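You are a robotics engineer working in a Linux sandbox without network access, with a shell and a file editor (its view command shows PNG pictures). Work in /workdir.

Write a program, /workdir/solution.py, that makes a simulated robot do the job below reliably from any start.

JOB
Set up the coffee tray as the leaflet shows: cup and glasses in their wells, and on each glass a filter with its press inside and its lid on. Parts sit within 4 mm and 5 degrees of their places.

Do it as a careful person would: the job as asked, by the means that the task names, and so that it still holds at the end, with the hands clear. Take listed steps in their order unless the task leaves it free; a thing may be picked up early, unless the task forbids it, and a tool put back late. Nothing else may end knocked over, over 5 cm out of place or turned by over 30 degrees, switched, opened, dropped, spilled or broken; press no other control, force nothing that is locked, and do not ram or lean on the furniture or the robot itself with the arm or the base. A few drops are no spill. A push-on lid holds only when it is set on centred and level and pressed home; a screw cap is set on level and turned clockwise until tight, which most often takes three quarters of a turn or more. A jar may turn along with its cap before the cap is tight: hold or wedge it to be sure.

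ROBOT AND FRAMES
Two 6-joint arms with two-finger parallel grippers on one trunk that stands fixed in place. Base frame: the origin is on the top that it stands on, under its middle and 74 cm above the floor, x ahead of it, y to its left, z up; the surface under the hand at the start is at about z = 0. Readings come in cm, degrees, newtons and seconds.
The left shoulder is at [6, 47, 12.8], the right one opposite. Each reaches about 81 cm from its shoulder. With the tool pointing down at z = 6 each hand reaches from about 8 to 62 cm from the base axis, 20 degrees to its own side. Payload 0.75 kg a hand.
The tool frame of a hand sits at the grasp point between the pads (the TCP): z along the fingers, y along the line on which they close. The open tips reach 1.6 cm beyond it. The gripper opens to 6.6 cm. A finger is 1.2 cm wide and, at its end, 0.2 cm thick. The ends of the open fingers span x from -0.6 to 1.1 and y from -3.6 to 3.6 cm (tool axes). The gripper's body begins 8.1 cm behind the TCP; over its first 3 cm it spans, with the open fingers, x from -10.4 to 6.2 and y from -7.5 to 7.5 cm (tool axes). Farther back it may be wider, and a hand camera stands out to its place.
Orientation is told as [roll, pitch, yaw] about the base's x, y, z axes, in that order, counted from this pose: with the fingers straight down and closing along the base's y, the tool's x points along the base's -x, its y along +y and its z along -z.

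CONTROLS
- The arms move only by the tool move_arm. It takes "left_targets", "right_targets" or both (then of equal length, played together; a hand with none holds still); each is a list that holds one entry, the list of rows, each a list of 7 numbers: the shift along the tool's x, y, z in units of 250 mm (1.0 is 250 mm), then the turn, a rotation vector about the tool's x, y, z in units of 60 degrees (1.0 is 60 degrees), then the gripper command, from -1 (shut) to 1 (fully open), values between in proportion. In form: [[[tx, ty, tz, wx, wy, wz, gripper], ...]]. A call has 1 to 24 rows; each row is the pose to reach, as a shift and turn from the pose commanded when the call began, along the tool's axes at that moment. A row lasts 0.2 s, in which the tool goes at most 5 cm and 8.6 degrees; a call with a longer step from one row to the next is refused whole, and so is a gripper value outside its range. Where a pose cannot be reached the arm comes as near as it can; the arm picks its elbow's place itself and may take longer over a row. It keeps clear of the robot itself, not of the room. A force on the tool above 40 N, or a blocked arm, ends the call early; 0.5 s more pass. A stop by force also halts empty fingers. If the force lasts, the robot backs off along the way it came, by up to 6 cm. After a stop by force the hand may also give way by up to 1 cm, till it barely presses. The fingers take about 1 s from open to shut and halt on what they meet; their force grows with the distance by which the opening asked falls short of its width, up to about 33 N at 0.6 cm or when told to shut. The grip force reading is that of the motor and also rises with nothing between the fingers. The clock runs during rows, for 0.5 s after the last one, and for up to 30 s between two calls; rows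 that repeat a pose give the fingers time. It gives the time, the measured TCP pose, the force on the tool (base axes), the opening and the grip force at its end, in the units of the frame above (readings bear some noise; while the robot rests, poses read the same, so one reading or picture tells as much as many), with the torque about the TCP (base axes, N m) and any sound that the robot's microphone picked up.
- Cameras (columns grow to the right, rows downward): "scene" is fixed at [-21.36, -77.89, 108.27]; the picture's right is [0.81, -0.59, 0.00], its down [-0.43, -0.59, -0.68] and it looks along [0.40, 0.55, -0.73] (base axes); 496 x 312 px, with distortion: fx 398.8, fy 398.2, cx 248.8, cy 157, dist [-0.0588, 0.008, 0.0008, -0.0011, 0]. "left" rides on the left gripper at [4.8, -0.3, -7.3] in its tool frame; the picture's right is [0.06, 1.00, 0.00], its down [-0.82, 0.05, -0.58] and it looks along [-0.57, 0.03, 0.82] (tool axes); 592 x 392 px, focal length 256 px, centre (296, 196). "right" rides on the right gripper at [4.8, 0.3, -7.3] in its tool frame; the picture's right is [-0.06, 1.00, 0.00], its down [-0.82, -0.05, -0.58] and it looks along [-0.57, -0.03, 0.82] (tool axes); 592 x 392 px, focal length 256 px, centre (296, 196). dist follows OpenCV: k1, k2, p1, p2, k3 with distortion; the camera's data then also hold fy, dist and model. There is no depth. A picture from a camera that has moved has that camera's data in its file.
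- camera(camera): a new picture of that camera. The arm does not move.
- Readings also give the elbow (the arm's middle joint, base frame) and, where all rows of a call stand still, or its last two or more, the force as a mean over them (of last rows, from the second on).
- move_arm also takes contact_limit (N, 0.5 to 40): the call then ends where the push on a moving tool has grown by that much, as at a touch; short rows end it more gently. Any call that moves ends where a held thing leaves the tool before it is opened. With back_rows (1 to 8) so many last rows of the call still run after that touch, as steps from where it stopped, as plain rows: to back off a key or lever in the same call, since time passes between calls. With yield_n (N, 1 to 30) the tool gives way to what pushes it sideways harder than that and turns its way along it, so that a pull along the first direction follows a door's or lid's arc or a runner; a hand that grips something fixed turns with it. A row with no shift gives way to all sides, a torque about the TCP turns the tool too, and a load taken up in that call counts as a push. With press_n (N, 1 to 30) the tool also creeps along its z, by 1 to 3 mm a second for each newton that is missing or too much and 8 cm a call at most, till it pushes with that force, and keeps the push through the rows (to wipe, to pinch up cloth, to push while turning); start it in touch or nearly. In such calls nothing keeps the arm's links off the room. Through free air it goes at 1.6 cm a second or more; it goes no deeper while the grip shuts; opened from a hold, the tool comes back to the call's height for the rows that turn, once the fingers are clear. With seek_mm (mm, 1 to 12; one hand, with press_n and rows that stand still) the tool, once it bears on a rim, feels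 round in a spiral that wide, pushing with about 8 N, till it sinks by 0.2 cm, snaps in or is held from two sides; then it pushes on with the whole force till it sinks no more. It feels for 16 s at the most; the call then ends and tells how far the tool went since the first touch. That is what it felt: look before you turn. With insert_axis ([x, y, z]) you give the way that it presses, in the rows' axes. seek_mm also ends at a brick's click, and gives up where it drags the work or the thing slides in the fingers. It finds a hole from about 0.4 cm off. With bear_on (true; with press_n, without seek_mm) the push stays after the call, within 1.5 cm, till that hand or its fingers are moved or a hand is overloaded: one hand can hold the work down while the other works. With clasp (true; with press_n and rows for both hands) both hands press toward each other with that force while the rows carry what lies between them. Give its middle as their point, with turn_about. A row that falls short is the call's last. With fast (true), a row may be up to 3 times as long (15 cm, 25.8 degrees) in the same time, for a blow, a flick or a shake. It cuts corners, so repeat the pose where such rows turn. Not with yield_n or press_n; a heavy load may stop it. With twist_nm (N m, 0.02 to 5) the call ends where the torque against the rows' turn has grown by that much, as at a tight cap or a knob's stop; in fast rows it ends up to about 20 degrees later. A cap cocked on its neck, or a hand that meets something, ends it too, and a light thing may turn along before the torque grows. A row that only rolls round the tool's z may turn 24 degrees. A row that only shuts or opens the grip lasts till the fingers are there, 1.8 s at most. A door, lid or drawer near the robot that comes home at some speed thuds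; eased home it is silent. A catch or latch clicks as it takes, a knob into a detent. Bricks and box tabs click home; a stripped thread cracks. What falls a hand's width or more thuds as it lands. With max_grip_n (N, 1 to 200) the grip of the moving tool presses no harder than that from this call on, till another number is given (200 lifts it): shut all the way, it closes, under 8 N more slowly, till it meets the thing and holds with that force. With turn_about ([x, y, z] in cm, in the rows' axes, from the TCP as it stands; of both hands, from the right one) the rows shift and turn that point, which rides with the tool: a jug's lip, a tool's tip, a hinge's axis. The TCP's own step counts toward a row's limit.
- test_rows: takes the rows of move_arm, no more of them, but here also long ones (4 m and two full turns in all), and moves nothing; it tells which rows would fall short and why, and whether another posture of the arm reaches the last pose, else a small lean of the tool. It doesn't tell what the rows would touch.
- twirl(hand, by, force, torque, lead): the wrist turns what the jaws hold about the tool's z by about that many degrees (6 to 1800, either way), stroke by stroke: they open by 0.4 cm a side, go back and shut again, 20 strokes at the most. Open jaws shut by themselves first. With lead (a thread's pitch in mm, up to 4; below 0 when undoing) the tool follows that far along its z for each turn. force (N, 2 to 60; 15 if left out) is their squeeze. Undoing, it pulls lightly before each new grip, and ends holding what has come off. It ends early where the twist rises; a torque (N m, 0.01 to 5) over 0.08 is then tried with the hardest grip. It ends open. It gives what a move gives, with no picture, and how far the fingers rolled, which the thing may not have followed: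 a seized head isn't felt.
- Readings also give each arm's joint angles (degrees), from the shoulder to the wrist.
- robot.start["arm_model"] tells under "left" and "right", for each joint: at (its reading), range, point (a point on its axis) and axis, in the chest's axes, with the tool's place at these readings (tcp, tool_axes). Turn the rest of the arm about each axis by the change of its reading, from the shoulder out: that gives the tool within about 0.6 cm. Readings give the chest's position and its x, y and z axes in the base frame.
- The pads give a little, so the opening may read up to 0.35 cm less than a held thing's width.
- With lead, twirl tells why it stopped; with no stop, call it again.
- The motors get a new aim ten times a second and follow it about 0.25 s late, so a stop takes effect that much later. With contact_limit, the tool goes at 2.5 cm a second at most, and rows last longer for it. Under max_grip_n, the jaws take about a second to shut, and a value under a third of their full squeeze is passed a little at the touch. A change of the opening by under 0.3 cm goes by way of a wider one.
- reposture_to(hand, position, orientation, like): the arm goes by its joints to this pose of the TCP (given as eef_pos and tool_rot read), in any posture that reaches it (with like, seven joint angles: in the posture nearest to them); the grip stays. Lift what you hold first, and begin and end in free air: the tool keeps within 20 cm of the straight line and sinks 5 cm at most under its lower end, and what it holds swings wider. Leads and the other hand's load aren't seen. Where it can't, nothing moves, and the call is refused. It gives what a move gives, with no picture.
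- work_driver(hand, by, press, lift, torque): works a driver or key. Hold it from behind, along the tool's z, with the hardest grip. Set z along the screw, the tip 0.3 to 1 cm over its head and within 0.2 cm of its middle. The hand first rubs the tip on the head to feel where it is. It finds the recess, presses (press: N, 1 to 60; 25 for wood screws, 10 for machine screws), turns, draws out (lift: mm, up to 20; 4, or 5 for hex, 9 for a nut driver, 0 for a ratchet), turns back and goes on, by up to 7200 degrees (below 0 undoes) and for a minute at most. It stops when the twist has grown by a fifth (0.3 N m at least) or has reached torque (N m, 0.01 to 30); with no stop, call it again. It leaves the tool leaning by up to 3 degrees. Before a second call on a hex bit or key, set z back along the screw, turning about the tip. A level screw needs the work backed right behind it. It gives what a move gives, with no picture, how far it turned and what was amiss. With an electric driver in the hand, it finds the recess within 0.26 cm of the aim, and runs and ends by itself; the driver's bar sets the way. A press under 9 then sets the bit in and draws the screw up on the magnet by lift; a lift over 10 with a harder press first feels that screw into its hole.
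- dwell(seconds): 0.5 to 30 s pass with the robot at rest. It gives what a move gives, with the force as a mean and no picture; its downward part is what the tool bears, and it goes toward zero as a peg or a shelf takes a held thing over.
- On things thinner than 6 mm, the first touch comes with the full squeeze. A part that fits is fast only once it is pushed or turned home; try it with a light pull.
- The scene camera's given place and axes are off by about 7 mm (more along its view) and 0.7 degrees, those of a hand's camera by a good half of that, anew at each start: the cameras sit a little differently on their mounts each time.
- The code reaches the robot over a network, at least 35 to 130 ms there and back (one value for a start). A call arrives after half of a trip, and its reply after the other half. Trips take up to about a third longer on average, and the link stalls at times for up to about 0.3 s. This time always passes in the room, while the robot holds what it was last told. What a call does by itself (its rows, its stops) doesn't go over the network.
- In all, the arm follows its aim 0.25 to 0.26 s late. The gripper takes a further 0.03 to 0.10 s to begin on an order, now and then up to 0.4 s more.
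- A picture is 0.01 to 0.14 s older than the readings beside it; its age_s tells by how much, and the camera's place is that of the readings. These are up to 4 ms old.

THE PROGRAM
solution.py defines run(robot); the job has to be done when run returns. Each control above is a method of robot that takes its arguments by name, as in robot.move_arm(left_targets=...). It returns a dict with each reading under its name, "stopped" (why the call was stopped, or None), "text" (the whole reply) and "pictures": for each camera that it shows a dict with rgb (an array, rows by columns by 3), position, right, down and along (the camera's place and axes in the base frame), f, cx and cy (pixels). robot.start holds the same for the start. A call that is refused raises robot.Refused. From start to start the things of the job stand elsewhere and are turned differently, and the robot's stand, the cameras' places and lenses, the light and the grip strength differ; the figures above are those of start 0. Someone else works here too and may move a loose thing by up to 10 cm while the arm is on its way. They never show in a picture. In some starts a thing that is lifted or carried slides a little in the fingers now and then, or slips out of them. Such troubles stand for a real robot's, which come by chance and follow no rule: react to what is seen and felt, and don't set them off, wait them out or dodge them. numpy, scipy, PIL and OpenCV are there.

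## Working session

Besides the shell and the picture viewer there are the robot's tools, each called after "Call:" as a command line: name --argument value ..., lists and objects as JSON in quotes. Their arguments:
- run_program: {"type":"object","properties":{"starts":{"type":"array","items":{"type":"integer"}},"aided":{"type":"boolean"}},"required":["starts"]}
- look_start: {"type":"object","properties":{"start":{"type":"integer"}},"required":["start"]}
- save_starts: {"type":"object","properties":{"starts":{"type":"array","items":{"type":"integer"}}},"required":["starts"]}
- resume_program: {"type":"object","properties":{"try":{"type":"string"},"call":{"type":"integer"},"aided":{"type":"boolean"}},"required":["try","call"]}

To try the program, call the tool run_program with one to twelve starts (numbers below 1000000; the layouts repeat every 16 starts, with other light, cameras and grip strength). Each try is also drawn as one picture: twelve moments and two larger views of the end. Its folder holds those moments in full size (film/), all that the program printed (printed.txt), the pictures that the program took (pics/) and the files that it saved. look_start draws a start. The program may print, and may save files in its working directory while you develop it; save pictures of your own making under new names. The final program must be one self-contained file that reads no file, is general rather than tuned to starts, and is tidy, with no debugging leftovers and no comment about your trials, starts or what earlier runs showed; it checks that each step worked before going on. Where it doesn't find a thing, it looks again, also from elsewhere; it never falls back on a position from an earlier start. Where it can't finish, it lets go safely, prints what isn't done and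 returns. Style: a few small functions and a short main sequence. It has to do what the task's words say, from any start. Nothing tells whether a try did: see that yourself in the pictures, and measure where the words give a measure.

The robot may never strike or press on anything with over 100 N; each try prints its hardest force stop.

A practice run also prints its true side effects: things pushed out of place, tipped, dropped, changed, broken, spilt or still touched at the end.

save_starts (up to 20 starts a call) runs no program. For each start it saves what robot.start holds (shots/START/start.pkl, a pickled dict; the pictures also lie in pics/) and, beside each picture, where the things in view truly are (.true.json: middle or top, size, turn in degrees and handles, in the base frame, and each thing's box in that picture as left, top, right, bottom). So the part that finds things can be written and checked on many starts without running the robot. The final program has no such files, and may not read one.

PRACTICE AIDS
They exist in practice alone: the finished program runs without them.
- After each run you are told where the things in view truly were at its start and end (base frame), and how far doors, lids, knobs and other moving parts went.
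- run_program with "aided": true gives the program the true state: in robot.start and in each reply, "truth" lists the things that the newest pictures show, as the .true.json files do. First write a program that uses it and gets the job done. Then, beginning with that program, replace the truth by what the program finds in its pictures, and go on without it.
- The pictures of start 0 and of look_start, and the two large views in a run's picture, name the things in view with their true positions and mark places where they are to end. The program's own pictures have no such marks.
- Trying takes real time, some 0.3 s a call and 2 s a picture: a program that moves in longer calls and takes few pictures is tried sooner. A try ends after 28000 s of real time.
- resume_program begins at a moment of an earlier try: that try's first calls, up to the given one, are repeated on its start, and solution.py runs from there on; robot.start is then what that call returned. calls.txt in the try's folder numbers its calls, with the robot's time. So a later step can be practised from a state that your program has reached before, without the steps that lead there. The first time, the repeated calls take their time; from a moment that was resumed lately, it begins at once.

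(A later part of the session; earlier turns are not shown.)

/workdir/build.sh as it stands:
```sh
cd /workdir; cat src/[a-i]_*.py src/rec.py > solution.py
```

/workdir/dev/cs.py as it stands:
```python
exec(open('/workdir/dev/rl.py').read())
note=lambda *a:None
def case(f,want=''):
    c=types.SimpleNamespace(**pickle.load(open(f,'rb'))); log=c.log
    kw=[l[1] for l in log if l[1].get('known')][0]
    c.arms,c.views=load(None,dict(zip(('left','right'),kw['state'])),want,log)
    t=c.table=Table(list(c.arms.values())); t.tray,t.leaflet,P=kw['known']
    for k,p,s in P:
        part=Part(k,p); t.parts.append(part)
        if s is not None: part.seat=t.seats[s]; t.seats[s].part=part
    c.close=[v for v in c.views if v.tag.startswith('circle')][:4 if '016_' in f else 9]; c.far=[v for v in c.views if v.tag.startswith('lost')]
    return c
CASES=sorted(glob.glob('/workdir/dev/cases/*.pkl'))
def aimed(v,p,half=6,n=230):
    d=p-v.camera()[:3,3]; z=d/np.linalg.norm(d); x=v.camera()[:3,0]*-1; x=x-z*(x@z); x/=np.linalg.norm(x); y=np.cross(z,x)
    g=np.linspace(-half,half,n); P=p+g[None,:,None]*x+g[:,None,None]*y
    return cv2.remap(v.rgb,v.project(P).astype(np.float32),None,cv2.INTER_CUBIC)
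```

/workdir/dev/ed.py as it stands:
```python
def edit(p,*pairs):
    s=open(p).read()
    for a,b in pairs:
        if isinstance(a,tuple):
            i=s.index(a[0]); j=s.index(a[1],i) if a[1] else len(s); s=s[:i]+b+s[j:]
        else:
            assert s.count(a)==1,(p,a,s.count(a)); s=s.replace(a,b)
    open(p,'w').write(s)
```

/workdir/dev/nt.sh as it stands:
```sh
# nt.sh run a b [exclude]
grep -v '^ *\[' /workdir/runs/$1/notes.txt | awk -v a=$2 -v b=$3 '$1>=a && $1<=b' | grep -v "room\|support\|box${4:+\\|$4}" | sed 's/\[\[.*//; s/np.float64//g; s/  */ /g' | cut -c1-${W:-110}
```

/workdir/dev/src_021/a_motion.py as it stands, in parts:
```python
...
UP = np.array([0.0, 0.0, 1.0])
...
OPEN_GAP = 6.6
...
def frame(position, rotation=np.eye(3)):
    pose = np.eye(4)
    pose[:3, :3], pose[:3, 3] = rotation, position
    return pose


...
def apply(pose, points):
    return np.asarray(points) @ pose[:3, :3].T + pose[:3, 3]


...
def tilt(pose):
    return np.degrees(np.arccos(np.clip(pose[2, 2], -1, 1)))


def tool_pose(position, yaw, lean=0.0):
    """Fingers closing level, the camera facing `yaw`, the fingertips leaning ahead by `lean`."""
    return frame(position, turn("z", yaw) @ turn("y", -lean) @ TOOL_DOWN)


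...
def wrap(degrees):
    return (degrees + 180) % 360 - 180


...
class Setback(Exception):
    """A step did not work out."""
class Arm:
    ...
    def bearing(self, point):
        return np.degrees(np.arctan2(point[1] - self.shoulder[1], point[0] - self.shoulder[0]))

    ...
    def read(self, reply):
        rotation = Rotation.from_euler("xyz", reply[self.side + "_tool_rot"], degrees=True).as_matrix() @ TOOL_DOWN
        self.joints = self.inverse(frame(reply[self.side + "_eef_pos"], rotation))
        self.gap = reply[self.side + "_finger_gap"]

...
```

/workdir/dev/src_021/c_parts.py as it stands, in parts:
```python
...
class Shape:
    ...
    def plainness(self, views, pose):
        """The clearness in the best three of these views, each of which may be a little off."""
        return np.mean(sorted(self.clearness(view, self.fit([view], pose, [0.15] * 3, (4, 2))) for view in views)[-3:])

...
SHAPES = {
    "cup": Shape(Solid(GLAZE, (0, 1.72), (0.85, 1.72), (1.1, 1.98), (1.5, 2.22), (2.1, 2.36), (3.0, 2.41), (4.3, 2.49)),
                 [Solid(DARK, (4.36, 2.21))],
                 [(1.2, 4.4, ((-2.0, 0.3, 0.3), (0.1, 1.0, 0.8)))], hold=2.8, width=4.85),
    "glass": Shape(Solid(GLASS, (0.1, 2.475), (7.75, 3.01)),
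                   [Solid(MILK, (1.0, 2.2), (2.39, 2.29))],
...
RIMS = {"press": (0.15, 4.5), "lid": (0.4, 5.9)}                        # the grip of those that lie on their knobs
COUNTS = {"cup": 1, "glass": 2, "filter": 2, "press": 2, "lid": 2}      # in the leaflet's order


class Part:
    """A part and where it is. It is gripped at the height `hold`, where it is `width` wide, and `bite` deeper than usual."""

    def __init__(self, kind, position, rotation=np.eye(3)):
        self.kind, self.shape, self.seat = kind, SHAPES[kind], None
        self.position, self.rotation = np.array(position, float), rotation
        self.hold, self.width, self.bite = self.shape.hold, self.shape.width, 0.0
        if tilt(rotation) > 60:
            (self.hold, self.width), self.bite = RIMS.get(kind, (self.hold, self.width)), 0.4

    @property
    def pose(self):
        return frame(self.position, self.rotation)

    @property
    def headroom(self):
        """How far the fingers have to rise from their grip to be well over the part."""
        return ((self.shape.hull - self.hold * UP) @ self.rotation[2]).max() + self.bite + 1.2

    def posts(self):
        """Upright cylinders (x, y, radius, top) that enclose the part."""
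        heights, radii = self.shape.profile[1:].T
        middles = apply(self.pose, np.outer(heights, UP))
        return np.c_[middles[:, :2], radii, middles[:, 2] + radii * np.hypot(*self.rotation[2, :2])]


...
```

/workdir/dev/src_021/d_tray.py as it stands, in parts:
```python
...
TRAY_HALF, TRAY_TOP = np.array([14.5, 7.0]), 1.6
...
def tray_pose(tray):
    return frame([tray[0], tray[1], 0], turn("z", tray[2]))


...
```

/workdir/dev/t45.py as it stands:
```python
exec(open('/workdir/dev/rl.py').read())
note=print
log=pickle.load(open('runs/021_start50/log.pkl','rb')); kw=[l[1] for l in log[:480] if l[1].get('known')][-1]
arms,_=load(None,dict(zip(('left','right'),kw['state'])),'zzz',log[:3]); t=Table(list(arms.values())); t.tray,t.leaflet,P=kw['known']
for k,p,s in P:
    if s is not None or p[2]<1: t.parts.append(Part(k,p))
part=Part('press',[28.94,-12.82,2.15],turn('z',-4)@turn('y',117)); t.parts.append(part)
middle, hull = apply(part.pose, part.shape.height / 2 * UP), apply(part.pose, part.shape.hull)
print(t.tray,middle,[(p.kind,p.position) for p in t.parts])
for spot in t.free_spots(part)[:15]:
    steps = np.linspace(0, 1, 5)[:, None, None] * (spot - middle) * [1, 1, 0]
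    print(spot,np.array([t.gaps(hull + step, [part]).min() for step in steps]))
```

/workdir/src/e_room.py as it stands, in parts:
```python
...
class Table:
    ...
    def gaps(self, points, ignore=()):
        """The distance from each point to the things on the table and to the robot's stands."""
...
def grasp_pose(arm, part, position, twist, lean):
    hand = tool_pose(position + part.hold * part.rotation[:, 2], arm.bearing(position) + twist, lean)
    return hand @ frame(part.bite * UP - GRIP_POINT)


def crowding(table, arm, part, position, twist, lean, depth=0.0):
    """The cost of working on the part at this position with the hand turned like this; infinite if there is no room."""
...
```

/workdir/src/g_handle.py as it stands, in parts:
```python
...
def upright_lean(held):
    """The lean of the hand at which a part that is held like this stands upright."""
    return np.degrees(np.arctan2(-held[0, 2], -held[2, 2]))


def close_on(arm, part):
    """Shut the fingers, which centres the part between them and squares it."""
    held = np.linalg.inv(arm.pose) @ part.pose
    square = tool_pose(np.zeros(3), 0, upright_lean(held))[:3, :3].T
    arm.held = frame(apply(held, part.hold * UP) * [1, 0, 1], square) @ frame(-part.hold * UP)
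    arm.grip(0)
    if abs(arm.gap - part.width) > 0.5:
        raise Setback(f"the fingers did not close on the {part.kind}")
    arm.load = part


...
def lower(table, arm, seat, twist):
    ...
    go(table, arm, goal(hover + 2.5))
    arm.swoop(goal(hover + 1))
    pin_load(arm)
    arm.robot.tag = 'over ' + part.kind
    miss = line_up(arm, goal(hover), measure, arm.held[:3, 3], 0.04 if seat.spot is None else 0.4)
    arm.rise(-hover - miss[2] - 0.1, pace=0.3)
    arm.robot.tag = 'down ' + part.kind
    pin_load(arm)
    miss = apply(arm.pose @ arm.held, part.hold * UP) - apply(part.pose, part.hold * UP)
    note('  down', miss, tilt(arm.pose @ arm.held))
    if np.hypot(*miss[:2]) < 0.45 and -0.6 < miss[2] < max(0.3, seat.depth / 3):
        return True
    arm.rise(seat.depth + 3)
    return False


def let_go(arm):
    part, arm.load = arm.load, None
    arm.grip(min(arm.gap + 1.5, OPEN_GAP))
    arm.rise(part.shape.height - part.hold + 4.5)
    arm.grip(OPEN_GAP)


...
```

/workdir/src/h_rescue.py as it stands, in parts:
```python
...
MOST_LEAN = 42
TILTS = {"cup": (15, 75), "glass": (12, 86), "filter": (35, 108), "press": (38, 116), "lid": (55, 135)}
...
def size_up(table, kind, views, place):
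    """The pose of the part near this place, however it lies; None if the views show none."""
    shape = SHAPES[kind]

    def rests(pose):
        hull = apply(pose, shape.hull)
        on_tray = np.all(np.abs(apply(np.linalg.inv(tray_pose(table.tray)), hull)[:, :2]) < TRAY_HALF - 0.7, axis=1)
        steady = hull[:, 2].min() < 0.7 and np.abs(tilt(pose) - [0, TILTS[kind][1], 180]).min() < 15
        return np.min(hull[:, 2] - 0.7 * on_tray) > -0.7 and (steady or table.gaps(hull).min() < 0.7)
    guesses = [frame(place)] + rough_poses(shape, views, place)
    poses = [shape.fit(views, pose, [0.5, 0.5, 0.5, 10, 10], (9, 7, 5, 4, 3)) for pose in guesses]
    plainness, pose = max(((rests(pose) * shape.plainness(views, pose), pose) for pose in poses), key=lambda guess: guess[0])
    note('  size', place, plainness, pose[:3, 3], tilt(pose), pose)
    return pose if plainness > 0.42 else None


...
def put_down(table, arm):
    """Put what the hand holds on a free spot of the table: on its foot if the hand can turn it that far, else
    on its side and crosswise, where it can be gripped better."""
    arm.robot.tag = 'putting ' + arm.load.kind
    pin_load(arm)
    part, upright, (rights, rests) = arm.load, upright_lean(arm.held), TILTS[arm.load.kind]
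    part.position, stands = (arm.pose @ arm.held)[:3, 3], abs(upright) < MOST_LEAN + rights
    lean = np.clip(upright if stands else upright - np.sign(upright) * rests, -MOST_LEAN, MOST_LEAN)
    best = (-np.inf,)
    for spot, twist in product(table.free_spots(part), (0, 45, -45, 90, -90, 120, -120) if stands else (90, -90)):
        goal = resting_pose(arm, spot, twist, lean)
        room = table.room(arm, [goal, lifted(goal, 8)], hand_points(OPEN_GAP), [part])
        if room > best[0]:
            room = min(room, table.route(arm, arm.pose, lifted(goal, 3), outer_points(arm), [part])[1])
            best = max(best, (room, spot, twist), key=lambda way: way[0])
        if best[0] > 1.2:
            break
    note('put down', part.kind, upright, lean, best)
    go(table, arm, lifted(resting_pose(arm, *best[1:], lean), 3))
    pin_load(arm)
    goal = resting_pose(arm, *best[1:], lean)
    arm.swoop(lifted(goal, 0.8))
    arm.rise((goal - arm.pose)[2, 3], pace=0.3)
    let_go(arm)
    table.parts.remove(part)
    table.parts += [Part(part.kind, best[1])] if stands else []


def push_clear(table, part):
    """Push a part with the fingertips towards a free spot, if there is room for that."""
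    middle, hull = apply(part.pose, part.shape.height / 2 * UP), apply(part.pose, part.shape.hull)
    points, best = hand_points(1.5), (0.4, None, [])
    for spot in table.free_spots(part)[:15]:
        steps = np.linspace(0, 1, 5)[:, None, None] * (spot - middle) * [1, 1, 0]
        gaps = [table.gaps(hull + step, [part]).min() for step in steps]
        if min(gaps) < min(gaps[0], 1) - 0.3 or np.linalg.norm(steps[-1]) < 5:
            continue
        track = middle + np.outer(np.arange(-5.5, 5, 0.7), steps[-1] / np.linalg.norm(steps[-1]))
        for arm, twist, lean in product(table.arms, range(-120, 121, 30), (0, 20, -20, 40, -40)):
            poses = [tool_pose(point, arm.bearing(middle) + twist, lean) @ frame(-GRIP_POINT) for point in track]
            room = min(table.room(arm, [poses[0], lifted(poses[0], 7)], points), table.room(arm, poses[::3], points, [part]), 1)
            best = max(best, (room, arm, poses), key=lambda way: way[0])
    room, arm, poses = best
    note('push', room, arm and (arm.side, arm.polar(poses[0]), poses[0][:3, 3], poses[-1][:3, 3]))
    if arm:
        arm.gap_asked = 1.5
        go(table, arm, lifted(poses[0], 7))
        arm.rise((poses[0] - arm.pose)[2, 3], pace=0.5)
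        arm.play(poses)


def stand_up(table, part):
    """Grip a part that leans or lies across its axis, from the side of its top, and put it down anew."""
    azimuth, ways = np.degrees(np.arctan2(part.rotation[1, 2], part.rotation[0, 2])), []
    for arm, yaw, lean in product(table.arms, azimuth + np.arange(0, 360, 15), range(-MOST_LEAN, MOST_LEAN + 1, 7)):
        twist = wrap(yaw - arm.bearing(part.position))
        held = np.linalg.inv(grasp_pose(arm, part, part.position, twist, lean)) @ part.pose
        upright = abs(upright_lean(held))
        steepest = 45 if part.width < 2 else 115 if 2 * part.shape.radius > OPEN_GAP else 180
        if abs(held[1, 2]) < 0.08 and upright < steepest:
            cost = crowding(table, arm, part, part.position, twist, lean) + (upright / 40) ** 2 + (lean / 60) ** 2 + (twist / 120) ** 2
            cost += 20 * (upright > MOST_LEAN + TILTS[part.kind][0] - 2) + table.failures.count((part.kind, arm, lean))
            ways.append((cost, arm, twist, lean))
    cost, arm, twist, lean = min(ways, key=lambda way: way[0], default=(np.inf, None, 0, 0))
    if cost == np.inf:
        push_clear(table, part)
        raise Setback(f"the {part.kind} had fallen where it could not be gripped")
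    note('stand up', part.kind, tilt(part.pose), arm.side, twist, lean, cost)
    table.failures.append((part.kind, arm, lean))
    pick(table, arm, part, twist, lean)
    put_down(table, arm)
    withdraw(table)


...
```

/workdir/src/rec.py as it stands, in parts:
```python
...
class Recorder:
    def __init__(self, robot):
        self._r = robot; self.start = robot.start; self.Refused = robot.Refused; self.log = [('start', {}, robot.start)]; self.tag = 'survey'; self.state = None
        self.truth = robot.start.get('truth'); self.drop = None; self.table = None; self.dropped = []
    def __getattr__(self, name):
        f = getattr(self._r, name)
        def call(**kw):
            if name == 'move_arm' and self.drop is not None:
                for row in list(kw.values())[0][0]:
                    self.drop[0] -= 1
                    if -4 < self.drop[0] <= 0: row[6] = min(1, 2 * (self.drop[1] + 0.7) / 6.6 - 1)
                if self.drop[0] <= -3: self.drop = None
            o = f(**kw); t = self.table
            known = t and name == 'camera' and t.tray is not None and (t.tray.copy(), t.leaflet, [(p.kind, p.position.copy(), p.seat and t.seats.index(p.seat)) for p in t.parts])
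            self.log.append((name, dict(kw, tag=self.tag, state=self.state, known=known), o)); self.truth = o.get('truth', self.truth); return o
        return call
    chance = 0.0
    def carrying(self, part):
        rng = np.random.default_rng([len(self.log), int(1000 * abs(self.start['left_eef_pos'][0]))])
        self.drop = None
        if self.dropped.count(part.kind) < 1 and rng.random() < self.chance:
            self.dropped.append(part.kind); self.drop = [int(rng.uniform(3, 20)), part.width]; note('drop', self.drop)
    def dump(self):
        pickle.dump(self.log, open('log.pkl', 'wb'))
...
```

View /workdir/runs/023_start50/film.png

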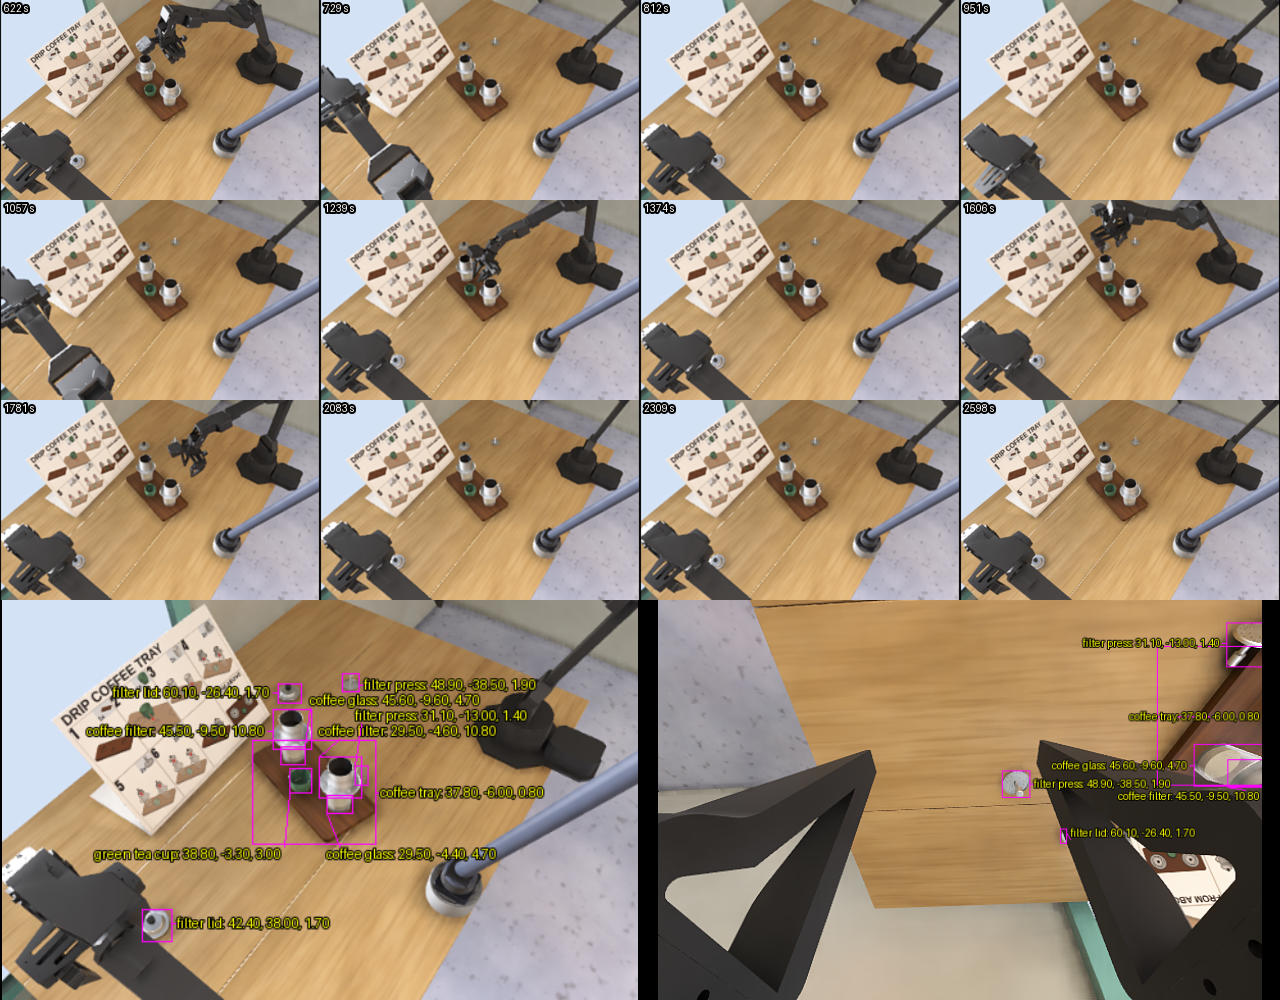

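```bash
cd /workdir && cat > /tmp/e.py <<'EOF'
exec(open('dev/ed.py').read())
edit('src/c_parts.py',
 (("class Part:", "    @property\n    def pose"), '''class Part:
    """A part and where it is. It is gripped at its point `handle`, where it is `width` wide, and `bite` deeper than usual."""

    def __init__(self, kind, position, rotation=np.eye(3)):
        self.kind, self.shape, self.seat = kind, SHAPES[kind], None
        self.position, self.rotation = np.array(position, float), rotation
        hold, self.width, self.bite = self.shape.hold, self.shape.width, 0.0
        if tilt(rotation) > 60:
            (hold, self.width), self.bite = RIMS.get(kind, (hold, self.width)), 0.4
        self.handle = hold * UP

    def grip_by_edge(self):
        """Have a part that lies on its knob pinched by the top edge of its disc instead."""
        upward = self.rotation[2] * [1, 1, 0]
        self.handle = self.handle + 1.9 * (self.shape.radius / 2.6) ** 1.8 * upward / np.linalg.norm(upward)
        self.width, self.bite = 2 * self.handle[2], 0.0

'''),
 ("((self.shape.hull - self.hold * UP) @ self.rotation[2])", "((self.shape.hull - self.handle) @ self.rotation[2])"))
edit('src/c_parts.py',
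 ("1.9 * (self.shape.radius / 2.6) ** 1.8 * upward", "PINCHES[self.kind] * upward"),
 ("COUNTS = {", 'PINCHES = {"press": 1.5, "lid": 2.6}                                    # how far from the axis their edges are pinched\nCOUNTS = {'))
edit('src/e_room.py', ("position + part.hold * part.rotation[:, 2]", "position + part.rotation @ part.handle"))
edit('src/g_handle.py',
 ('''    square = tool_pose(np.zeros(3), 0, upright_lean(held))[:3, :3].T
    arm.held = frame(apply(held, part.hold * UP) * [1, 0, 1], square) @ frame(-part.hold * UP)
''', '''    if pinched(held):
        square = cv2.Rodrigues(np.cross(held[:3, 2], [0, np.sign(held[1, 2]), 0]))[0] @ held[:3, :3]
    else:
        square = tool_pose(np.zeros(3), 0, upright_lean(held))[:3, :3].T
    arm.held = frame(apply(held, part.handle) * [1, 0, 1], square) @ frame(-part.handle)
'''),
 ("def close_on(", '''def pinched(held):
    """Whether the fingers close along the axis of a part that is held like this, not across it."""
    return abs(held[1, 2]) > 0.6


def close_on('''),
 ("apply(arm.pose @ arm.held, part.hold * UP) - apply(part.pose, part.hold * UP)", "apply(arm.pose @ arm.held, part.handle) - apply(part.pose, part.handle)"),
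 ("part.shape.height - part.hold + 4.5", "part.headroom + 3.3"))
edit('src/h_rescue.py',
 ("abs(upright) < MOST_LEAN + rights\n", "abs(upright) < MOST_LEAN + rights and not pinched(arm.held)\n"),
 (("def push_clear(", "    note('stand up'"), '''def best_grip(table, part):
    """The least costly grip on a part that leans or lies, as (cost, arm, twist, lean)."""
    azimuth, ways = np.degrees(np.arctan2(part.rotation[1, 2], part.rotation[0, 2])), [(np.inf, None, 0, 0)]
    steepest = 45 if part.width < 2 else 115 if 2 * part.shape.radius > OPEN_GAP else 180
    for arm, yaw, lean in product(table.arms, azimuth + np.arange(0, 360, 15), range(-MOST_LEAN, MOST_LEAN + 1, 7)):
        twist = wrap(yaw - arm.bearing(part.position))
        held = np.linalg.inv(grasp_pose(arm, part, part.position, twist, lean)) @ part.pose
        upright, by_edge = abs(upright_lean(held)), part.handle[:2].any()
        if pinched(held) if by_edge else abs(held[1, 2]) < 0.08 and upright < steepest:
            cost = crowding(table, arm, part, part.position, twist, lean) + (lean / 60) ** 2 + (twist / 120) ** 2
            cost += -10 * abs(held[1, 2]) if by_edge else (upright / 40) ** 2 + 20 * (upright > MOST_LEAN + TILTS[part.kind][0] - 2)
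            ways.append((cost + table.failures.count((part.kind, arm, lean)), arm, twist, lean))
    return min(ways, key=lambda way: way[0])


def stand_up(table, part):
    """Grip a part that leans or lies across its axis, from the side of its top, and put it down anew. Where there is
    no room for that, it is taken into the open by its edge."""
    cost, arm, twist, lean = best_grip(table, part)
    if arm is None and part.kind in PINCHES and 60 < tilt(part.pose) < 150:
        part.grip_by_edge()
        cost, arm, twist, lean = best_grip(table, part)
    if arm is None:
        raise Setback(f"the {part.kind} has fallen where it cannot be gripped")
'''))
EOF
python3 /tmp/e.py && grep -n "\.hold" src/*.py | cut -c1-170; python3 - <<'EOF'
s=open('/workdir/dev/t45.py').read()
s=s[:s.index('for spot')]+"print(best_grip(t,part)); part.grip_by_edge(); c,a,tw,l=best_grip(t,part); print(c,a and a.side,tw,l,part.handle,part.headroom)\n"
open('/workdir/dev/t45.py','w').write(s)
EOF
python3 dev/t45.py | tail -2; python3 dev/mkres.py 021_start50 437
```

```text
src/c_parts.py:44:        self.body, self.colours, self.hold, self.width, self.profile = body, colours, hold, width, body.profile
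src/c_parts.py:71:            return pose @ frame(self.hold * UP) @ nudge(np.r_[x, 0, 0, 0][:6]) @ frame(-self.hold * UP)
src/c_parts.py:173:        hold, self.width, self.bite = self.shape.hold, self.shape.width, 0.0
(inf, None, 0, 0)
-8.19462654569485 right 29.871602690200973 35 [-1.5   0.    0.15] 1.9274434028603245
```

Call:
resume_program --try "021_start50" --call 437 --aided true

```text
start 50: the program ran to its end; ended at 1195 s after 362 calls; force stops 0; side effects: none; picture: runs/024_start50/film.png
truly, at the start (base frame, cm): coffee tray middle [37.8, -6.0, 0.8], turned 162.0 degrees; coffee glass middle [46.2, 14.4, 3.9], turned 91.0 degrees; coffee filter middle [14.1, 3.9, 2.9], turned -8.0 degrees; filter press middle [37.2, 11.3, 1.9], turned -14.0 degrees; filter lid middle [42.4, 38.0, 1.7], turned 98.0 degrees; coffee glass middle [44.6, -26.3, 3.9], turned -174.0 degrees; coffee filter middle [30.3, -23.1, 2.9], turned -91.0 degrees; filter press middle [48.9, -38.5, 1.9], turned 144.0 degrees; filter lid middle [60.1, -26.4, 1.7], turned 167.0 degrees; green tea cup middle [24.4, -35.1, 2.2], turned 15.0 degrees; leaflet middle [67.8, 3.8, 13.3], turned -87.0 degrees
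truly, at the end (base frame, cm): coffee tray middle [37.8, -6.0, 0.8], turned 162.0 degrees; coffee glass middle [29.5, -4.4, 4.7], turned 64.0 degrees; coffee filter middle [29.5, -4.5, 10.8], turned -34.0 degrees; filter lid middle [29.5, -4.5, 14.7], turned 39.0 degrees; coffee glass middle [45.6, -9.6, 4.7], turned -159.0 degrees; coffee filter middle [45.6, -9.6, 10.8], turned -92.0 degrees; filter lid middle [45.6, -9.6, 14.7], turned -173.0 degrees; green tea cup middle [38.8, -3.2, 3.0], turned 39.0 degrees
the fingers did not close on the press
The tray is set.
```

```bash
cd /workdir; W=140 sh dev/nt.sh 024_start50 0 260 'over\|pin\|refine' | head -50; python3 dev/ev.py 024
```

```text
39 again [ 37.42 -5.97 161.58] [('lid', [42.4, 37.7]), ('press', [48.1, -38.7]), ('lid', [59.3, -26.7]), ('press', [30.2, -12.7])]
48 size [ 48.08 -38.69 0. ] 0.89 [ 47.97 -38.68 0.32] 0.76 
59 size [ 30.16 -12.66 0. ] 0.67 [ 28.95 -12.84 2.13] 117.34 
59 stand up press 117.34 right 36.59 35 -8.07
67 miss [-0.06 -0.08 0.03]
70 held [-0.05 -0.01 0.12 -0.17 -0.18 0. ] 0.43 0.27
70 put down press -156.76 -40.76 ((1.5317485365597796), array([ 24., -20., 0.]), 90)
72 held [ 0.15 -0. 0.01 0.26 -0.65 -0. ] 0.64 0.27
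90 sits press [ 0. -0. -0.] 0.0 0.0
90 size [29.04 -4.23 10.5 ] 0.39 [28.76 -4.7 14.33] 167.24 
99 sits press [ 0.07 -0.23 -0.04] 0.2 0.01
99 size [45.16 -9.6 10.5 ] 0.3 [44.64 -9.93 14.3 ] 143.05 
108 size [38.3 -3.31 3.8 ] 0.53 [38.27 -3.4 5.33] 33.89 
108 stand up press 33.89 right -170.53 -28 5.71
118 miss [-0.19 0.32 0.09]
119 SETBACK the fingers did not close on the press
161 again [ 37.43 -5.91 161.33] [('lid', [42.5, 37.7]), ('lid', [59.4, -26.7]), ('press', [48.1, -38.7])]
170 size [ 48.08 -38.68 0. ] 0.89 [ 47.98 -38.67 0.29] 0.7 
180 size [ 23.5 -20. 0. ] 0.56 [ 23.39 -21.35 2.08] 117.16 
180 stand up press 117.16 left -6.74 42 7.22
187 miss [-0.03 0.13 0.14]
190 held [-0.03 -0.01 -0.11 0.27 0.77 0. ] 0.4 4.22
190 put down press -74.34 -42.0 ((1.1136424503056825), array([16., 8., 0.]), -45)
193 held [-0.29 0.02 -0.06 0.44 0.02 0. ] 0.65 4.22
202 press right 0 0 0 1.66 None
213 miss [0.03 0.02 0.17]
216 held [ 0.05 -0.03 0.07 0.2 -1.31 0. ] 0.77 1.03
218 held [-0.06 0.01 0.13 0.16 0.49 0. ] 0.74 1.03
221 held [ 0.01 -0.01 0.02 0.04 -0.4 0. ] 0.51 1.03
223 held [-0.02 0.01 0.07 0.05 -0.34 -0. ] 0.41 1.03
225 held [ 0.01 0. 0.04 0.03 -0.44 0. ] 0.39 1.03
227 held [-0. 0. 0. -0. -0. -0.] 0.02 1.03
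227 down [-0.02 0.03 0.19] 0.84
231 sits press [0.01 0.04 0.02] 0.02 0.96
231 press right 8 0 0 2.33 None
241 miss [ 0.04 0.03 -0.04]
244 held [ 0.05 -0.02 0.01 -0.17 -1.76 -0. ] 0.81 1.03
246 held [-0.06 0.01 -0.23 -0.05 -1.66 0. ] 0.64 1.03
249 held [-0.04 -0.01 -0.01 -0.02 0.53 -0. ] 0.42 1.03
251 held [ 0.04 -0.02 -0.06 -0.16 0.13 -0. ] 0.61 1.03
253 held [ 0.01 -0. -0.04 -0.03 0.3 0. ] 0.6 1.03
255 held [ 0.03 0.04 -0.06 0.37 0.14 -0. ] 0.49 1.03
257 held [ 0. 0. 0. -0. 0. 0.] 0.26 1.03
259 held [ 0.01 -0. -0.01 0.12 0.25 0. ] 0.57 1.03
50 9 g1.2 f2.0 p1.8 l2.0 g0.3 f0.3 p1.5 l0.3 c1.9 | 119  fingers did not close on the press
```

```bash
cd /workdir && timeout 570 python3 dev/t40.py . 2>&1 | cut -c1-100 > /tmp/t40.txt; awk '{print $2,$5,$7,$9}' /tmp/t40.txt | sort -k1,1 -k2n | awk '{printf "%s t%s f%s %s | ",$1,$2,$3,$4} END{print ""}'; grep -h "size" runs/01[6-9]_*/notes.txt runs/02[0-4]_*/notes.txt | grep -E "size \[[^]]* 3\.8 *\]" | sed 's/\[\[.*//' | awk '{$1=""; print}' | sed 's/  */ /g' | sort | uniq | cut -c1-80 | awk 'NR%2==0' | head -20
```

```text
cup t0 f0 0.81 | cup t0 f0 0.84 | cup t0 f0 0.85 | cup t0 f0 0.89 | cup t0 f0 0.90 | cup t0 f0 0.91 | cup t0 f0 0.94 | cup t0 f1 0.90 | cup t13 f12 0.88 | cup t72 f73 0.80 | cup t72 f73 0.87 | filter t0 f0 0.97 | filter t0 f0 0.98 | filter t0 f0 0.98 | filter t0 f1 0.79 | filter t0 f1 0.92 | filter t0 f1 0.97 | filter t11 f12 0.86 | filter t11 f12 0.98 | filter t22 f22 0.97 | filter t23 f23 0.88 | filter t89 f90 0.59 | filter t108 f108 0.50 | glass t0 f0 0.74 | glass t0 f0 0.78 | glass t0 f0 0.80 | glass t0 f1 0.84 | glass t0 f1 0.95 | glass t11 f12 0.74 | glass t22 f23 0.98 | glass t86 f86 0.96 | glass t86 f86 0.99 | glass t86 f87 0.98 | lid t0 f1 0.94 | lid t0 f1 0.95 | lid t0 f1 0.97 | lid t0 f1 0.97 | lid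 t0 f1 0.97 | lid t0 f1 0.97 | lid t0 f2 0.84 | lid t22 f21 0.92 | lid t132 f133 0.79 | lid t133 f133 0.71 | lid t133 f133 0.81 | lid t133 f134 0.59 | lid t133 f135 0.72 | press t0 f0 0.83 | press t0 f0 0.95 | press t0 f1 0.42 | press t0 f1 0.79 | press t0 f129 0.59 | press t0 f161 0.40 | press t0 f163 0.42 | press t0 f47 0.33 | press t0 f55 0.11 | press t37 f35 0.82 | press t116 f113 0.66 | press t116 f115 0.69 | press t116 f117 0.62 | press t116 f119 0.30 | press t128 f130 0.93 | 
 size [25.93 -2.44 3.8 ] 0.29 [26.86 -0.7 10.43] 159.71
 size [25.93 -2.46 3.8 ] 0.29 [26.95 -0.83 10.47] 160.13
 size [25.93 -2.47 3.8 ] 0.29 [26.86 -0.75 10.47] 159.86
 size [25.94 -2.46 3.8 ] 0.29 [26.96 -0.81 10.49] 159.88
 size [25.95 -2.44 3.8 ] 0.28 [26.89 -0.74 10.49] 159.64
 size [25.95 -2.45 3.8 ] 0.28 [26.94 -0.75 10.38] 159.61
 size [27.93 -0.86 3.8 ] 0.37 [27.2 -1.41 6.41] 122.01
 size [29.06 -3.5 3.8 ] 0.36 [29.65 -2.26 10.91] 168.73
 size [29.07 -3.55 3.8 ] 0.37 [29.84 -2.25 10.79] 167.98
 size [29.09 -3.55 3.8 ] 0.36 [29.78 -2.21 10.77] 167.87
 size [29.11 -3.49 3.8 ] 0.36 [29.99 -3.34 11.02] 171.45
 size [29.11 -3.55 3.8 ] 0.36 [29.69 -2.21 10.92] 168.12
 size [29.13 -3.51 3.8 ] 0.36 [29.67 -2.22 10.9 ] 168.37
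 size [29.13 -3.53 3.8 ] 0.37 [29.65 -2.21 10.9 ] 168.22
 size [32.05 3.33 3.8 ] 0.42 [33.09 4.18 5.41] 0.67
 size [38.29 -3.34 3.8 ] 0.55 [38.22 -3.44 5.32] 33.46
 size [38.3 -3.32 3.8 ] 0.54 [38.11 -3.39 5.38] 33.85
 size [38.3 -3.35 3.8 ] 0.54 [38.17 -3.46 5.39] 32.63
 size [38.31 -3.32 3.8 ] 0.54 [38.08 -3.41 5.38] 32.53
 size [38.32 -3.3 3.8 ] 0.55 [38.2 -3.47 5.33] 32.62
```

```bash
cd /workdir && cat > /tmp/e.py <<'EOF'
exec(open('dev/ed.py').read())
edit('src/h_rescue.py',
 (("    def rests(pose):", "    guesses = [frame(place)]"), '''    def likelihood(pose):
        hull = apply(pose, shape.hull)
        on_tray = np.all(np.abs(apply(np.linalg.inv(tray_pose(table.tray)), hull)[:, :2]) < TRAY_HALF - 0.7, axis=1)
        natural = np.abs(tilt(pose) - [0, TILTS[kind][1], 180]).min() < 15
        borne = table.gaps(hull).min() < 0.7 or natural and hull[:, 2].min() < 0.7
        if not borne or np.min(hull[:, 2] - 0.7 * on_tray) < -0.7:
            return 0
        return shape.plainness(views, pose) * (1 if natural else 0.72)
'''),
 ("    plainness, pose = max(((rests(pose) * shape.plainness(views, pose), pose) for pose in poses), key=lambda guess: guess[0])\n",
  "    pose = max(poses, key=likelihood)\n"),
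 ("place, plainness, pose[:3, 3]", "place, float(likelihood(pose)), pose[:3, 3]"),
 ("return pose if plainness > 0.42", "return pose if likelihood(pose) > 0.42"))
edit('src/rec.py', ("chance = 0.0", "chance = 1.0; kinds = ('press', 'lid'); span = (10, 36)"),
 ("if self.dropped.count(part.kind) < 1 and", "if part.kind in self.kinds and self.dropped.count(part.kind) < 1 and"),
 ("rng.uniform(3, 20)", "rng.uniform(*self.span)"))
EOF
python3 /tmp/e.py; sh build.sh; python3 -c "import solution"
```

```text
(no output)
```

Call:
run_program --starts '[51,52,54,55,57,58,59,60]' --aided true

```text
start 51: the program ran to its end; ended at 2858 s after 1693 calls; force stops 1, the hardest at 40 N; side effects: none; picture: runs/025_start51/film.png
truly, at the start (base frame, cm): coffee tray middle [27.5, 7.2, 0.8], turned 9.0 degrees; coffee glass middle [37.4, 25.9, 3.9], turned -86.0 degrees; coffee filter middle [24.9, 24.7, 2.9], turned -124.0 degrees; filter press middle [52.5, 32.6, 1.9], turned 80.0 degrees; filter lid middle [11.7, 27.3, 1.7], turned -23.0 degrees; coffee glass middle [51.2, -29.2, 3.9], turned -146.0 degrees; coffee filter middle [26.7, -20.0, 2.9], turned 125.0 degrees; filter press middle [24.9, -32.4, 1.9], turned -91.0 degrees; filter lid middle [35.4, -32.6, 1.7], turned -6.0 degrees; green tea cup middle [4.8, -13.1, 2.2], turned -180.0 degrees; leaflet middle [59.7, 2.7, 13.3], turned -81.0 degrees
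truly, at the end (base frame, cm): coffee tray middle [27.5, 7.2, 0.8], turned 9.0 degrees; coffee glass middle [35.7, 9.7, 4.7], turned -117.0 degrees; coffee filter middle [35.7, 9.6, 10.8], turned -127.0 degrees; filter press middle [35.9, 12.0, 15.6], turned 52.0 degrees; filter lid middle [11.7, 27.3, 1.7], turned -23.0 degrees; coffee glass middle [19.0, 6.9, 4.7], turned -91.0 degrees; coffee filter middle [19.1, 7.0, 10.8], turned 148.0 degrees; filter press middle [24.9, -32.4, 1.9], turned -91.0 degrees; filter lid middle [35.4, -32.6, 1.7], turned -6.0 degrees; green tea cup middle [27.3, 27.5, 2.2], turned -45.0 degrees
the glass is not where it was
the press slipped out of the fingers
the press slipped out of the fingers
a press was not found
a press was not found
the press is not where it was
the press is not where it was
a press was not found
a press was not found
a press was not found
a press was not found
a press was not found
a press was not found
a press was not found
a press was not found
Not in place: press, press, lid, lid

start 52: the program ran to its end; ended at 757 s after 494 calls; force stops 0; side effects: none; picture: runs/025_start52/film.png
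truly, at the start (base frame, cm): coffee tray middle [42.3, -4.8, 0.8], turned -86.0 degrees; coffee glass middle [37.0, 16.9, 3.9], turned -101.0 degrees; coffee filter middle [49.9, 37.8, 2.9], turned -128.0 degrees; filter press middle [45.3, 22.6, 1.9], turned 71.0 degrees; filter lid middle [29.6, 33.1, 1.7], turned 23.0 degrees; coffee glass middle [56.6, -31.3, 3.9], turned 15.0 degrees; coffee filter middle [37.6, -34.9, 2.9], turned 45.0 degrees; filter press middle [24.2, -18.1, 1.9], turned 157.0 degrees; filter lid middle [14.1, -34.5, 1.7], turned -92.0 degrees; green tea cup middle [28.2, 5.7, 2.2], turned 84.0 degrees; leaflet middle [67.5, 4.5, 13.3], turned -90.0 degrees
truly, at the end (base frame, cm): coffee tray middle [42.3, -4.8, 0.8], turned -86.0 degrees; coffee glass middle [42.8, 3.8, 4.7], turned -106.0 degrees; coffee filter middle [42.8, 3.9, 10.8], turned -167.0 degrees; filter lid middle [42.8, 3.9, 14.7], turned 0.0 degrees; coffee glass middle [43.9, -13.2, 4.7], turned 40.0 degrees; coffee filter middle [44.0, -13.1, 10.8], turned 66.0 degrees; filter lid middle [44.0, -13.1, 14.7], turned -102.0 degrees; green tea cup middle [39.5, -5.0, 3.0], turned 68.0 degrees
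the press slipped out of the fingers
the lid slipped out of the fingers
The tray is set.

start 54: the program ran to its end; ended at 1440 s after 881 calls; force stops 0; side effects: none; picture: runs/025_start54/film.png
truly, at the start (base frame, cm): coffee tray middle [34.9, 3.1, 0.8], turned -91.0 degrees; coffee glass middle [13.0, 11.3, 3.9], turned -171.0 degrees; coffee filter middle [44.7, 26.0, 2.9], turned -94.0 degrees; filter press middle [11.6, 21.5, 1.9], turned -129.0 degrees; filter lid middle [27.0, 39.4, 1.7], turned -26.0 degrees; coffee glass middle [41.5, -38.6, 3.9], turned -122.0 degrees; coffee filter middle [34.5, -21.6, 2.9], turned -28.0 degrees; filter press middle [47.2, 1.9, 1.9], turned -2.0 degrees; filter lid middle [21.7, -30.7, 1.7], turned -97.0 degrees; green tea cup middle [20.5, -17.8, 2.2], turned 92.0 degrees; leaflet middle [61.7, -2.5, 13.3], turned -91.0 degrees
truly, at the end (base frame, cm): coffee tray middle [34.9, 3.1, 0.8], turned -91.0 degrees; coffee glass middle [36.0, 11.6, 4.7], turned -147.0 degrees; coffee filter middle [36.0, 11.6, 10.8], turned -115.0 degrees; filter lid middle [35.9, 11.6, 14.7], turned -56.0 degrees; coffee glass middle [35.7, -5.5, 4.7], turned -82.0 degrees; coffee filter middle [35.5, -5.4, 10.8], turned -15.0 degrees; filter lid middle [35.5, -5.4, 14.7], turned 178.0 degrees; green tea cup middle [32.1, 3.1, 3.0], turned 92.0 degrees
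the press slipped out of the fingers
a press was not found
the lid slipped out of the fingers
a lid was not found
the lid is not where it was
The tray is set.

start 55: the program ran to its end; ended at 1535 s after 938 calls; force stops 0; side effects: none; picture: runs/025_start55/film.png
truly, at the start (base frame, cm): coffee tray middle [31.9, 3.2, 0.8], turned -86.0 degrees; coffee glass middle [34.5, 24.8, 3.9], turned 64.0 degrees; coffee filter middle [51.8, 30.6, 2.9], turned -96.0 degrees; filter press middle [31.0, 36.9, 1.9], turned -5.0 degrees; filter lid middle [23.7, 24.4, 1.7], turned 95.0 degrees; coffee glass middle [43.7, -35.3, 3.9], turned -172.0 degrees; coffee filter middle [25.6, -25.0, 2.9], turned -167.0 degrees; filter press middle [46.9, -1.2, 1.9], turned 115.0 degrees; filter lid middle [19.5, -42.3, 1.7], turned -31.0 degrees; green tea cup middle [16.9, -4.7, 2.2], turned 108.0 degrees; leaflet middle [63.1, -3.2, 13.3], turned -85.0 degrees
truly, at the end (base frame, cm): coffee tray middle [31.9, 3.2, 0.8], turned -86.0 degrees; coffee glass middle [32.3, 11.7, 4.7], turned 49.0 degrees; coffee filter middle [32.1, 11.7, 10.8], turned -139.0 degrees; filter lid middle [32.0, 11.7, 14.7], turned 93.0 degrees; coffee glass middle [33.6, -5.3, 4.7], turned -133.0 degrees; coffee filter middle [33.5, -5.2, 10.8], turned -158.0 degrees; filter lid middle [33.5, -5.3, 14.7], turned -124.0 degrees; green tea cup middle [29.2, 2.9, 3.0], turned 124.0 degrees
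the filter slipped out of the fingers
the press slipped out of the fingers
the press is not where it was
the lid slipped out of the fingers
the lid is not where it was
a lid was not found
The tray is set.

start 57: the program ran to its end; ended at 1160 s after 732 calls; force stops 0; side effects: none; picture: runs/025_start57/film.png
truly, at the start (base frame, cm): coffee tray middle [25.5, 3.5, 0.8], turned -89.0 degrees; coffee glass middle [31.4, 48.9, 3.9], turned -56.0 degrees; coffee filter middle [5.2, 22.5, 2.9], turned 117.0 degrees; filter press middle [37.9, 17.8, 1.9], turned 72.0 degrees; filter lid middle [30.3, 25.9, 1.7], turned 102.0 degrees; coffee glass middle [38.0, -23.0, 3.9], turned -137.0 degrees; coffee filter middle [49.9, -24.7, 2.9], turned 175.0 degrees; filter press middle [29.2, -15.7, 1.9], turned -79.0 degrees; filter lid middle [28.0, -24.2, 1.7], turned -113.0 degrees; green tea cup middle [11.0, -3.1, 2.2], turned 27.0 degrees; leaflet middle [59.2, 2.5, 13.3], turned -90.0 degrees
truly, at the end (base frame, cm): coffee tray middle [25.5, 3.5, 0.8], turned -89.0 degrees; coffee glass middle [26.3, 12.0, 4.7], turned -123.0 degrees; coffee filter middle [26.2, 11.9, 10.8], turned 146.0 degrees; filter lid middle [26.2, 12.0, 14.7], turned 80.0 degrees; coffee filter middle [26.6, -4.9, 10.8], turned -135.0 degrees; filter lid middle [26.6, -4.9, 14.7], turned 54.0 degrees; green tea cup middle [22.7, 3.4, 3.0], turned 16.0 degrees
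the press slipped out of the fingers
the lid slipped out of the fingers
the fingers did not close on the lid
the fingers did not close on the lid
The tray is set.

start 58: the program ran to its end; ended at 1019 s after 651 calls; force stops 0; side effects: none; picture: runs/025_start58/film.png
truly, at the start (base frame, cm): coffee tray middle [33.1, -11.2, 0.8], turned -98.0 degrees; coffee glass middle [43.4, 29.0, 3.9], turned -121.0 degrees; coffee filter middle [19.4, 32.3, 2.9], turned -55.0 degrees; filter press middle [46.4, 10.5, 1.9], turned -24.0 degrees; filter lid middle [24.5, 15.9, 1.7], turned 102.0 degrees; coffee glass middle [41.5, -44.4, 3.9], turned -108.0 degrees; coffee filter middle [42.7, -33.7, 2.9], turned 86.0 degrees; filter lid middle [14.5, -18.6, 1.7], turned -76.0 degrees; green tea cup middle [11.1, -3.1, 2.2], turned 130.0 degrees; leaflet middle [64.6, -18.1, 13.3], turned -85.0 degrees
truly, at the end (base frame, cm): coffee tray middle [33.1, -11.2, 0.8], turned -98.0 degrees; coffee glass middle [35.2, -2.9, 4.7], turned -156.0 degrees; coffee filter middle [35.1, -3.0, 10.8], turned -18.0 degrees; filter lid middle [35.0, -3.0, 14.7], turned 102.0 degrees; coffee glass middle [32.9, -19.7, 4.7], turned -67.0 degrees; coffee filter middle [33.0, -19.7, 10.8], turned 111.0 degrees; filter lid middle [32.9, -19.7, 14.7], turned 57.0 degrees; green tea cup middle [30.3, -10.8, 3.0], turned 102.0 degrees
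the press slipped out of the fingers
the lid slipped out of the fingers
the lid is not where it was
the lid is not where it was
The tray is set.

start 59: the program ran to its end; ended at 1085 s after 702 calls; force stops 0; side effects: none; picture: runs/025_start59/film.png
truly, at the start (base frame, cm): coffee tray middle [32.0, -4.7, 0.8], turned -110.0 degrees; coffee glass middle [50.7, 25.2, 3.9], turned -29.0 degrees; coffee filter middle [36.8, 21.1, 2.9], turned -142.0 degrees; filter press middle [32.9, 35.3, 1.9], turned -71.0 degrees; coffee glass middle [43.5, -41.9, 3.9], turned -85.0 degrees; coffee filter middle [24.1, -27.6, 2.9], turned -97.0 degrees; green tea cup middle [34.3, -32.4, 2.2], turned 177.0 degrees; leaflet middle [59.4, -8.3, 13.3], turned -92.0 degrees
truly, at the end (base frame, cm): coffee tray middle [32.0, -4.7, 0.8], turned -110.0 degrees; coffee filter middle [35.8, 3.0, 10.8], turned -157.0 degrees; filter lid middle [35.8, 3.1, 14.7], turned 171.0 degrees; coffee glass middle [30.1, -13.1, 4.7], turned -38.0 degrees; coffee filter middle [30.1, -13.0, 10.8], turned -90.0 degrees; filter lid middle [30.0, -13.0, 14.7], turned -51.0 degrees; green tea cup middle [29.4, -3.8, 3.0], turned -149.0 degrees
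the press slipped out of the fingers
the lid slipped out of the fingers
a lid was not found
the lid is not where it was
The tray is set.

start 60: the program ran to its end; ended at 960 s after 625 calls; force stops 0; side effects: none; picture: runs/025_start60/film.png
truly, at the start (base frame, cm): coffee tray middle [23.5, -1.0, 0.8], turned 54.0 degrees; coffee glass middle [44.3, 0.3, 3.9], turned 71.0 degrees; coffee filter middle [20.1, 26.3, 2.9], turned -113.0 degrees; filter press middle [38.0, 19.5, 1.9], turned 153.0 degrees; filter lid middle [38.2, 33.2, 1.7], turned 131.0 degrees; coffee glass middle [39.7, -32.4, 3.9], turned -180.0 degrees; coffee filter middle [31.6, -23.0, 2.9], turned -90.0 degrees; filter press middle [22.7, -33.5, 1.9], turned 172.0 degrees; filter lid middle [43.9, -15.3, 1.7], turned -117.0 degrees; green tea cup middle [17.1, -23.4, 2.2], turned -150.0 degrees; leaflet middle [63.0, 4.5, 13.3], turned -95.0 degrees
truly, at the end (base frame, cm): coffee tray middle [23.5, -1.0, 0.8], turned 54.0 degrees; coffee glass middle [27.8, 6.3, 4.7], turned 59.0 degrees; coffee filter middle [27.7, 6.5, 10.8], turned -120.0 degrees; filter lid middle [27.7, 6.5, 14.7], turned 137.0 degrees; coffee glass middle [17.7, -7.2, 4.7], turned -130.0 degrees; coffee filter middle [17.8, -7.1, 10.8], turned -60.0 degrees; filter lid middle [17.8, -7.1, 14.7], turned -85.0 degrees; green tea cup middle [25.8, -2.6, 3.0], turned -149.0 degrees
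the press slipped out of the fingers
the lid slipped out of the fingers
the lid is not where it was
The tray is set.
```

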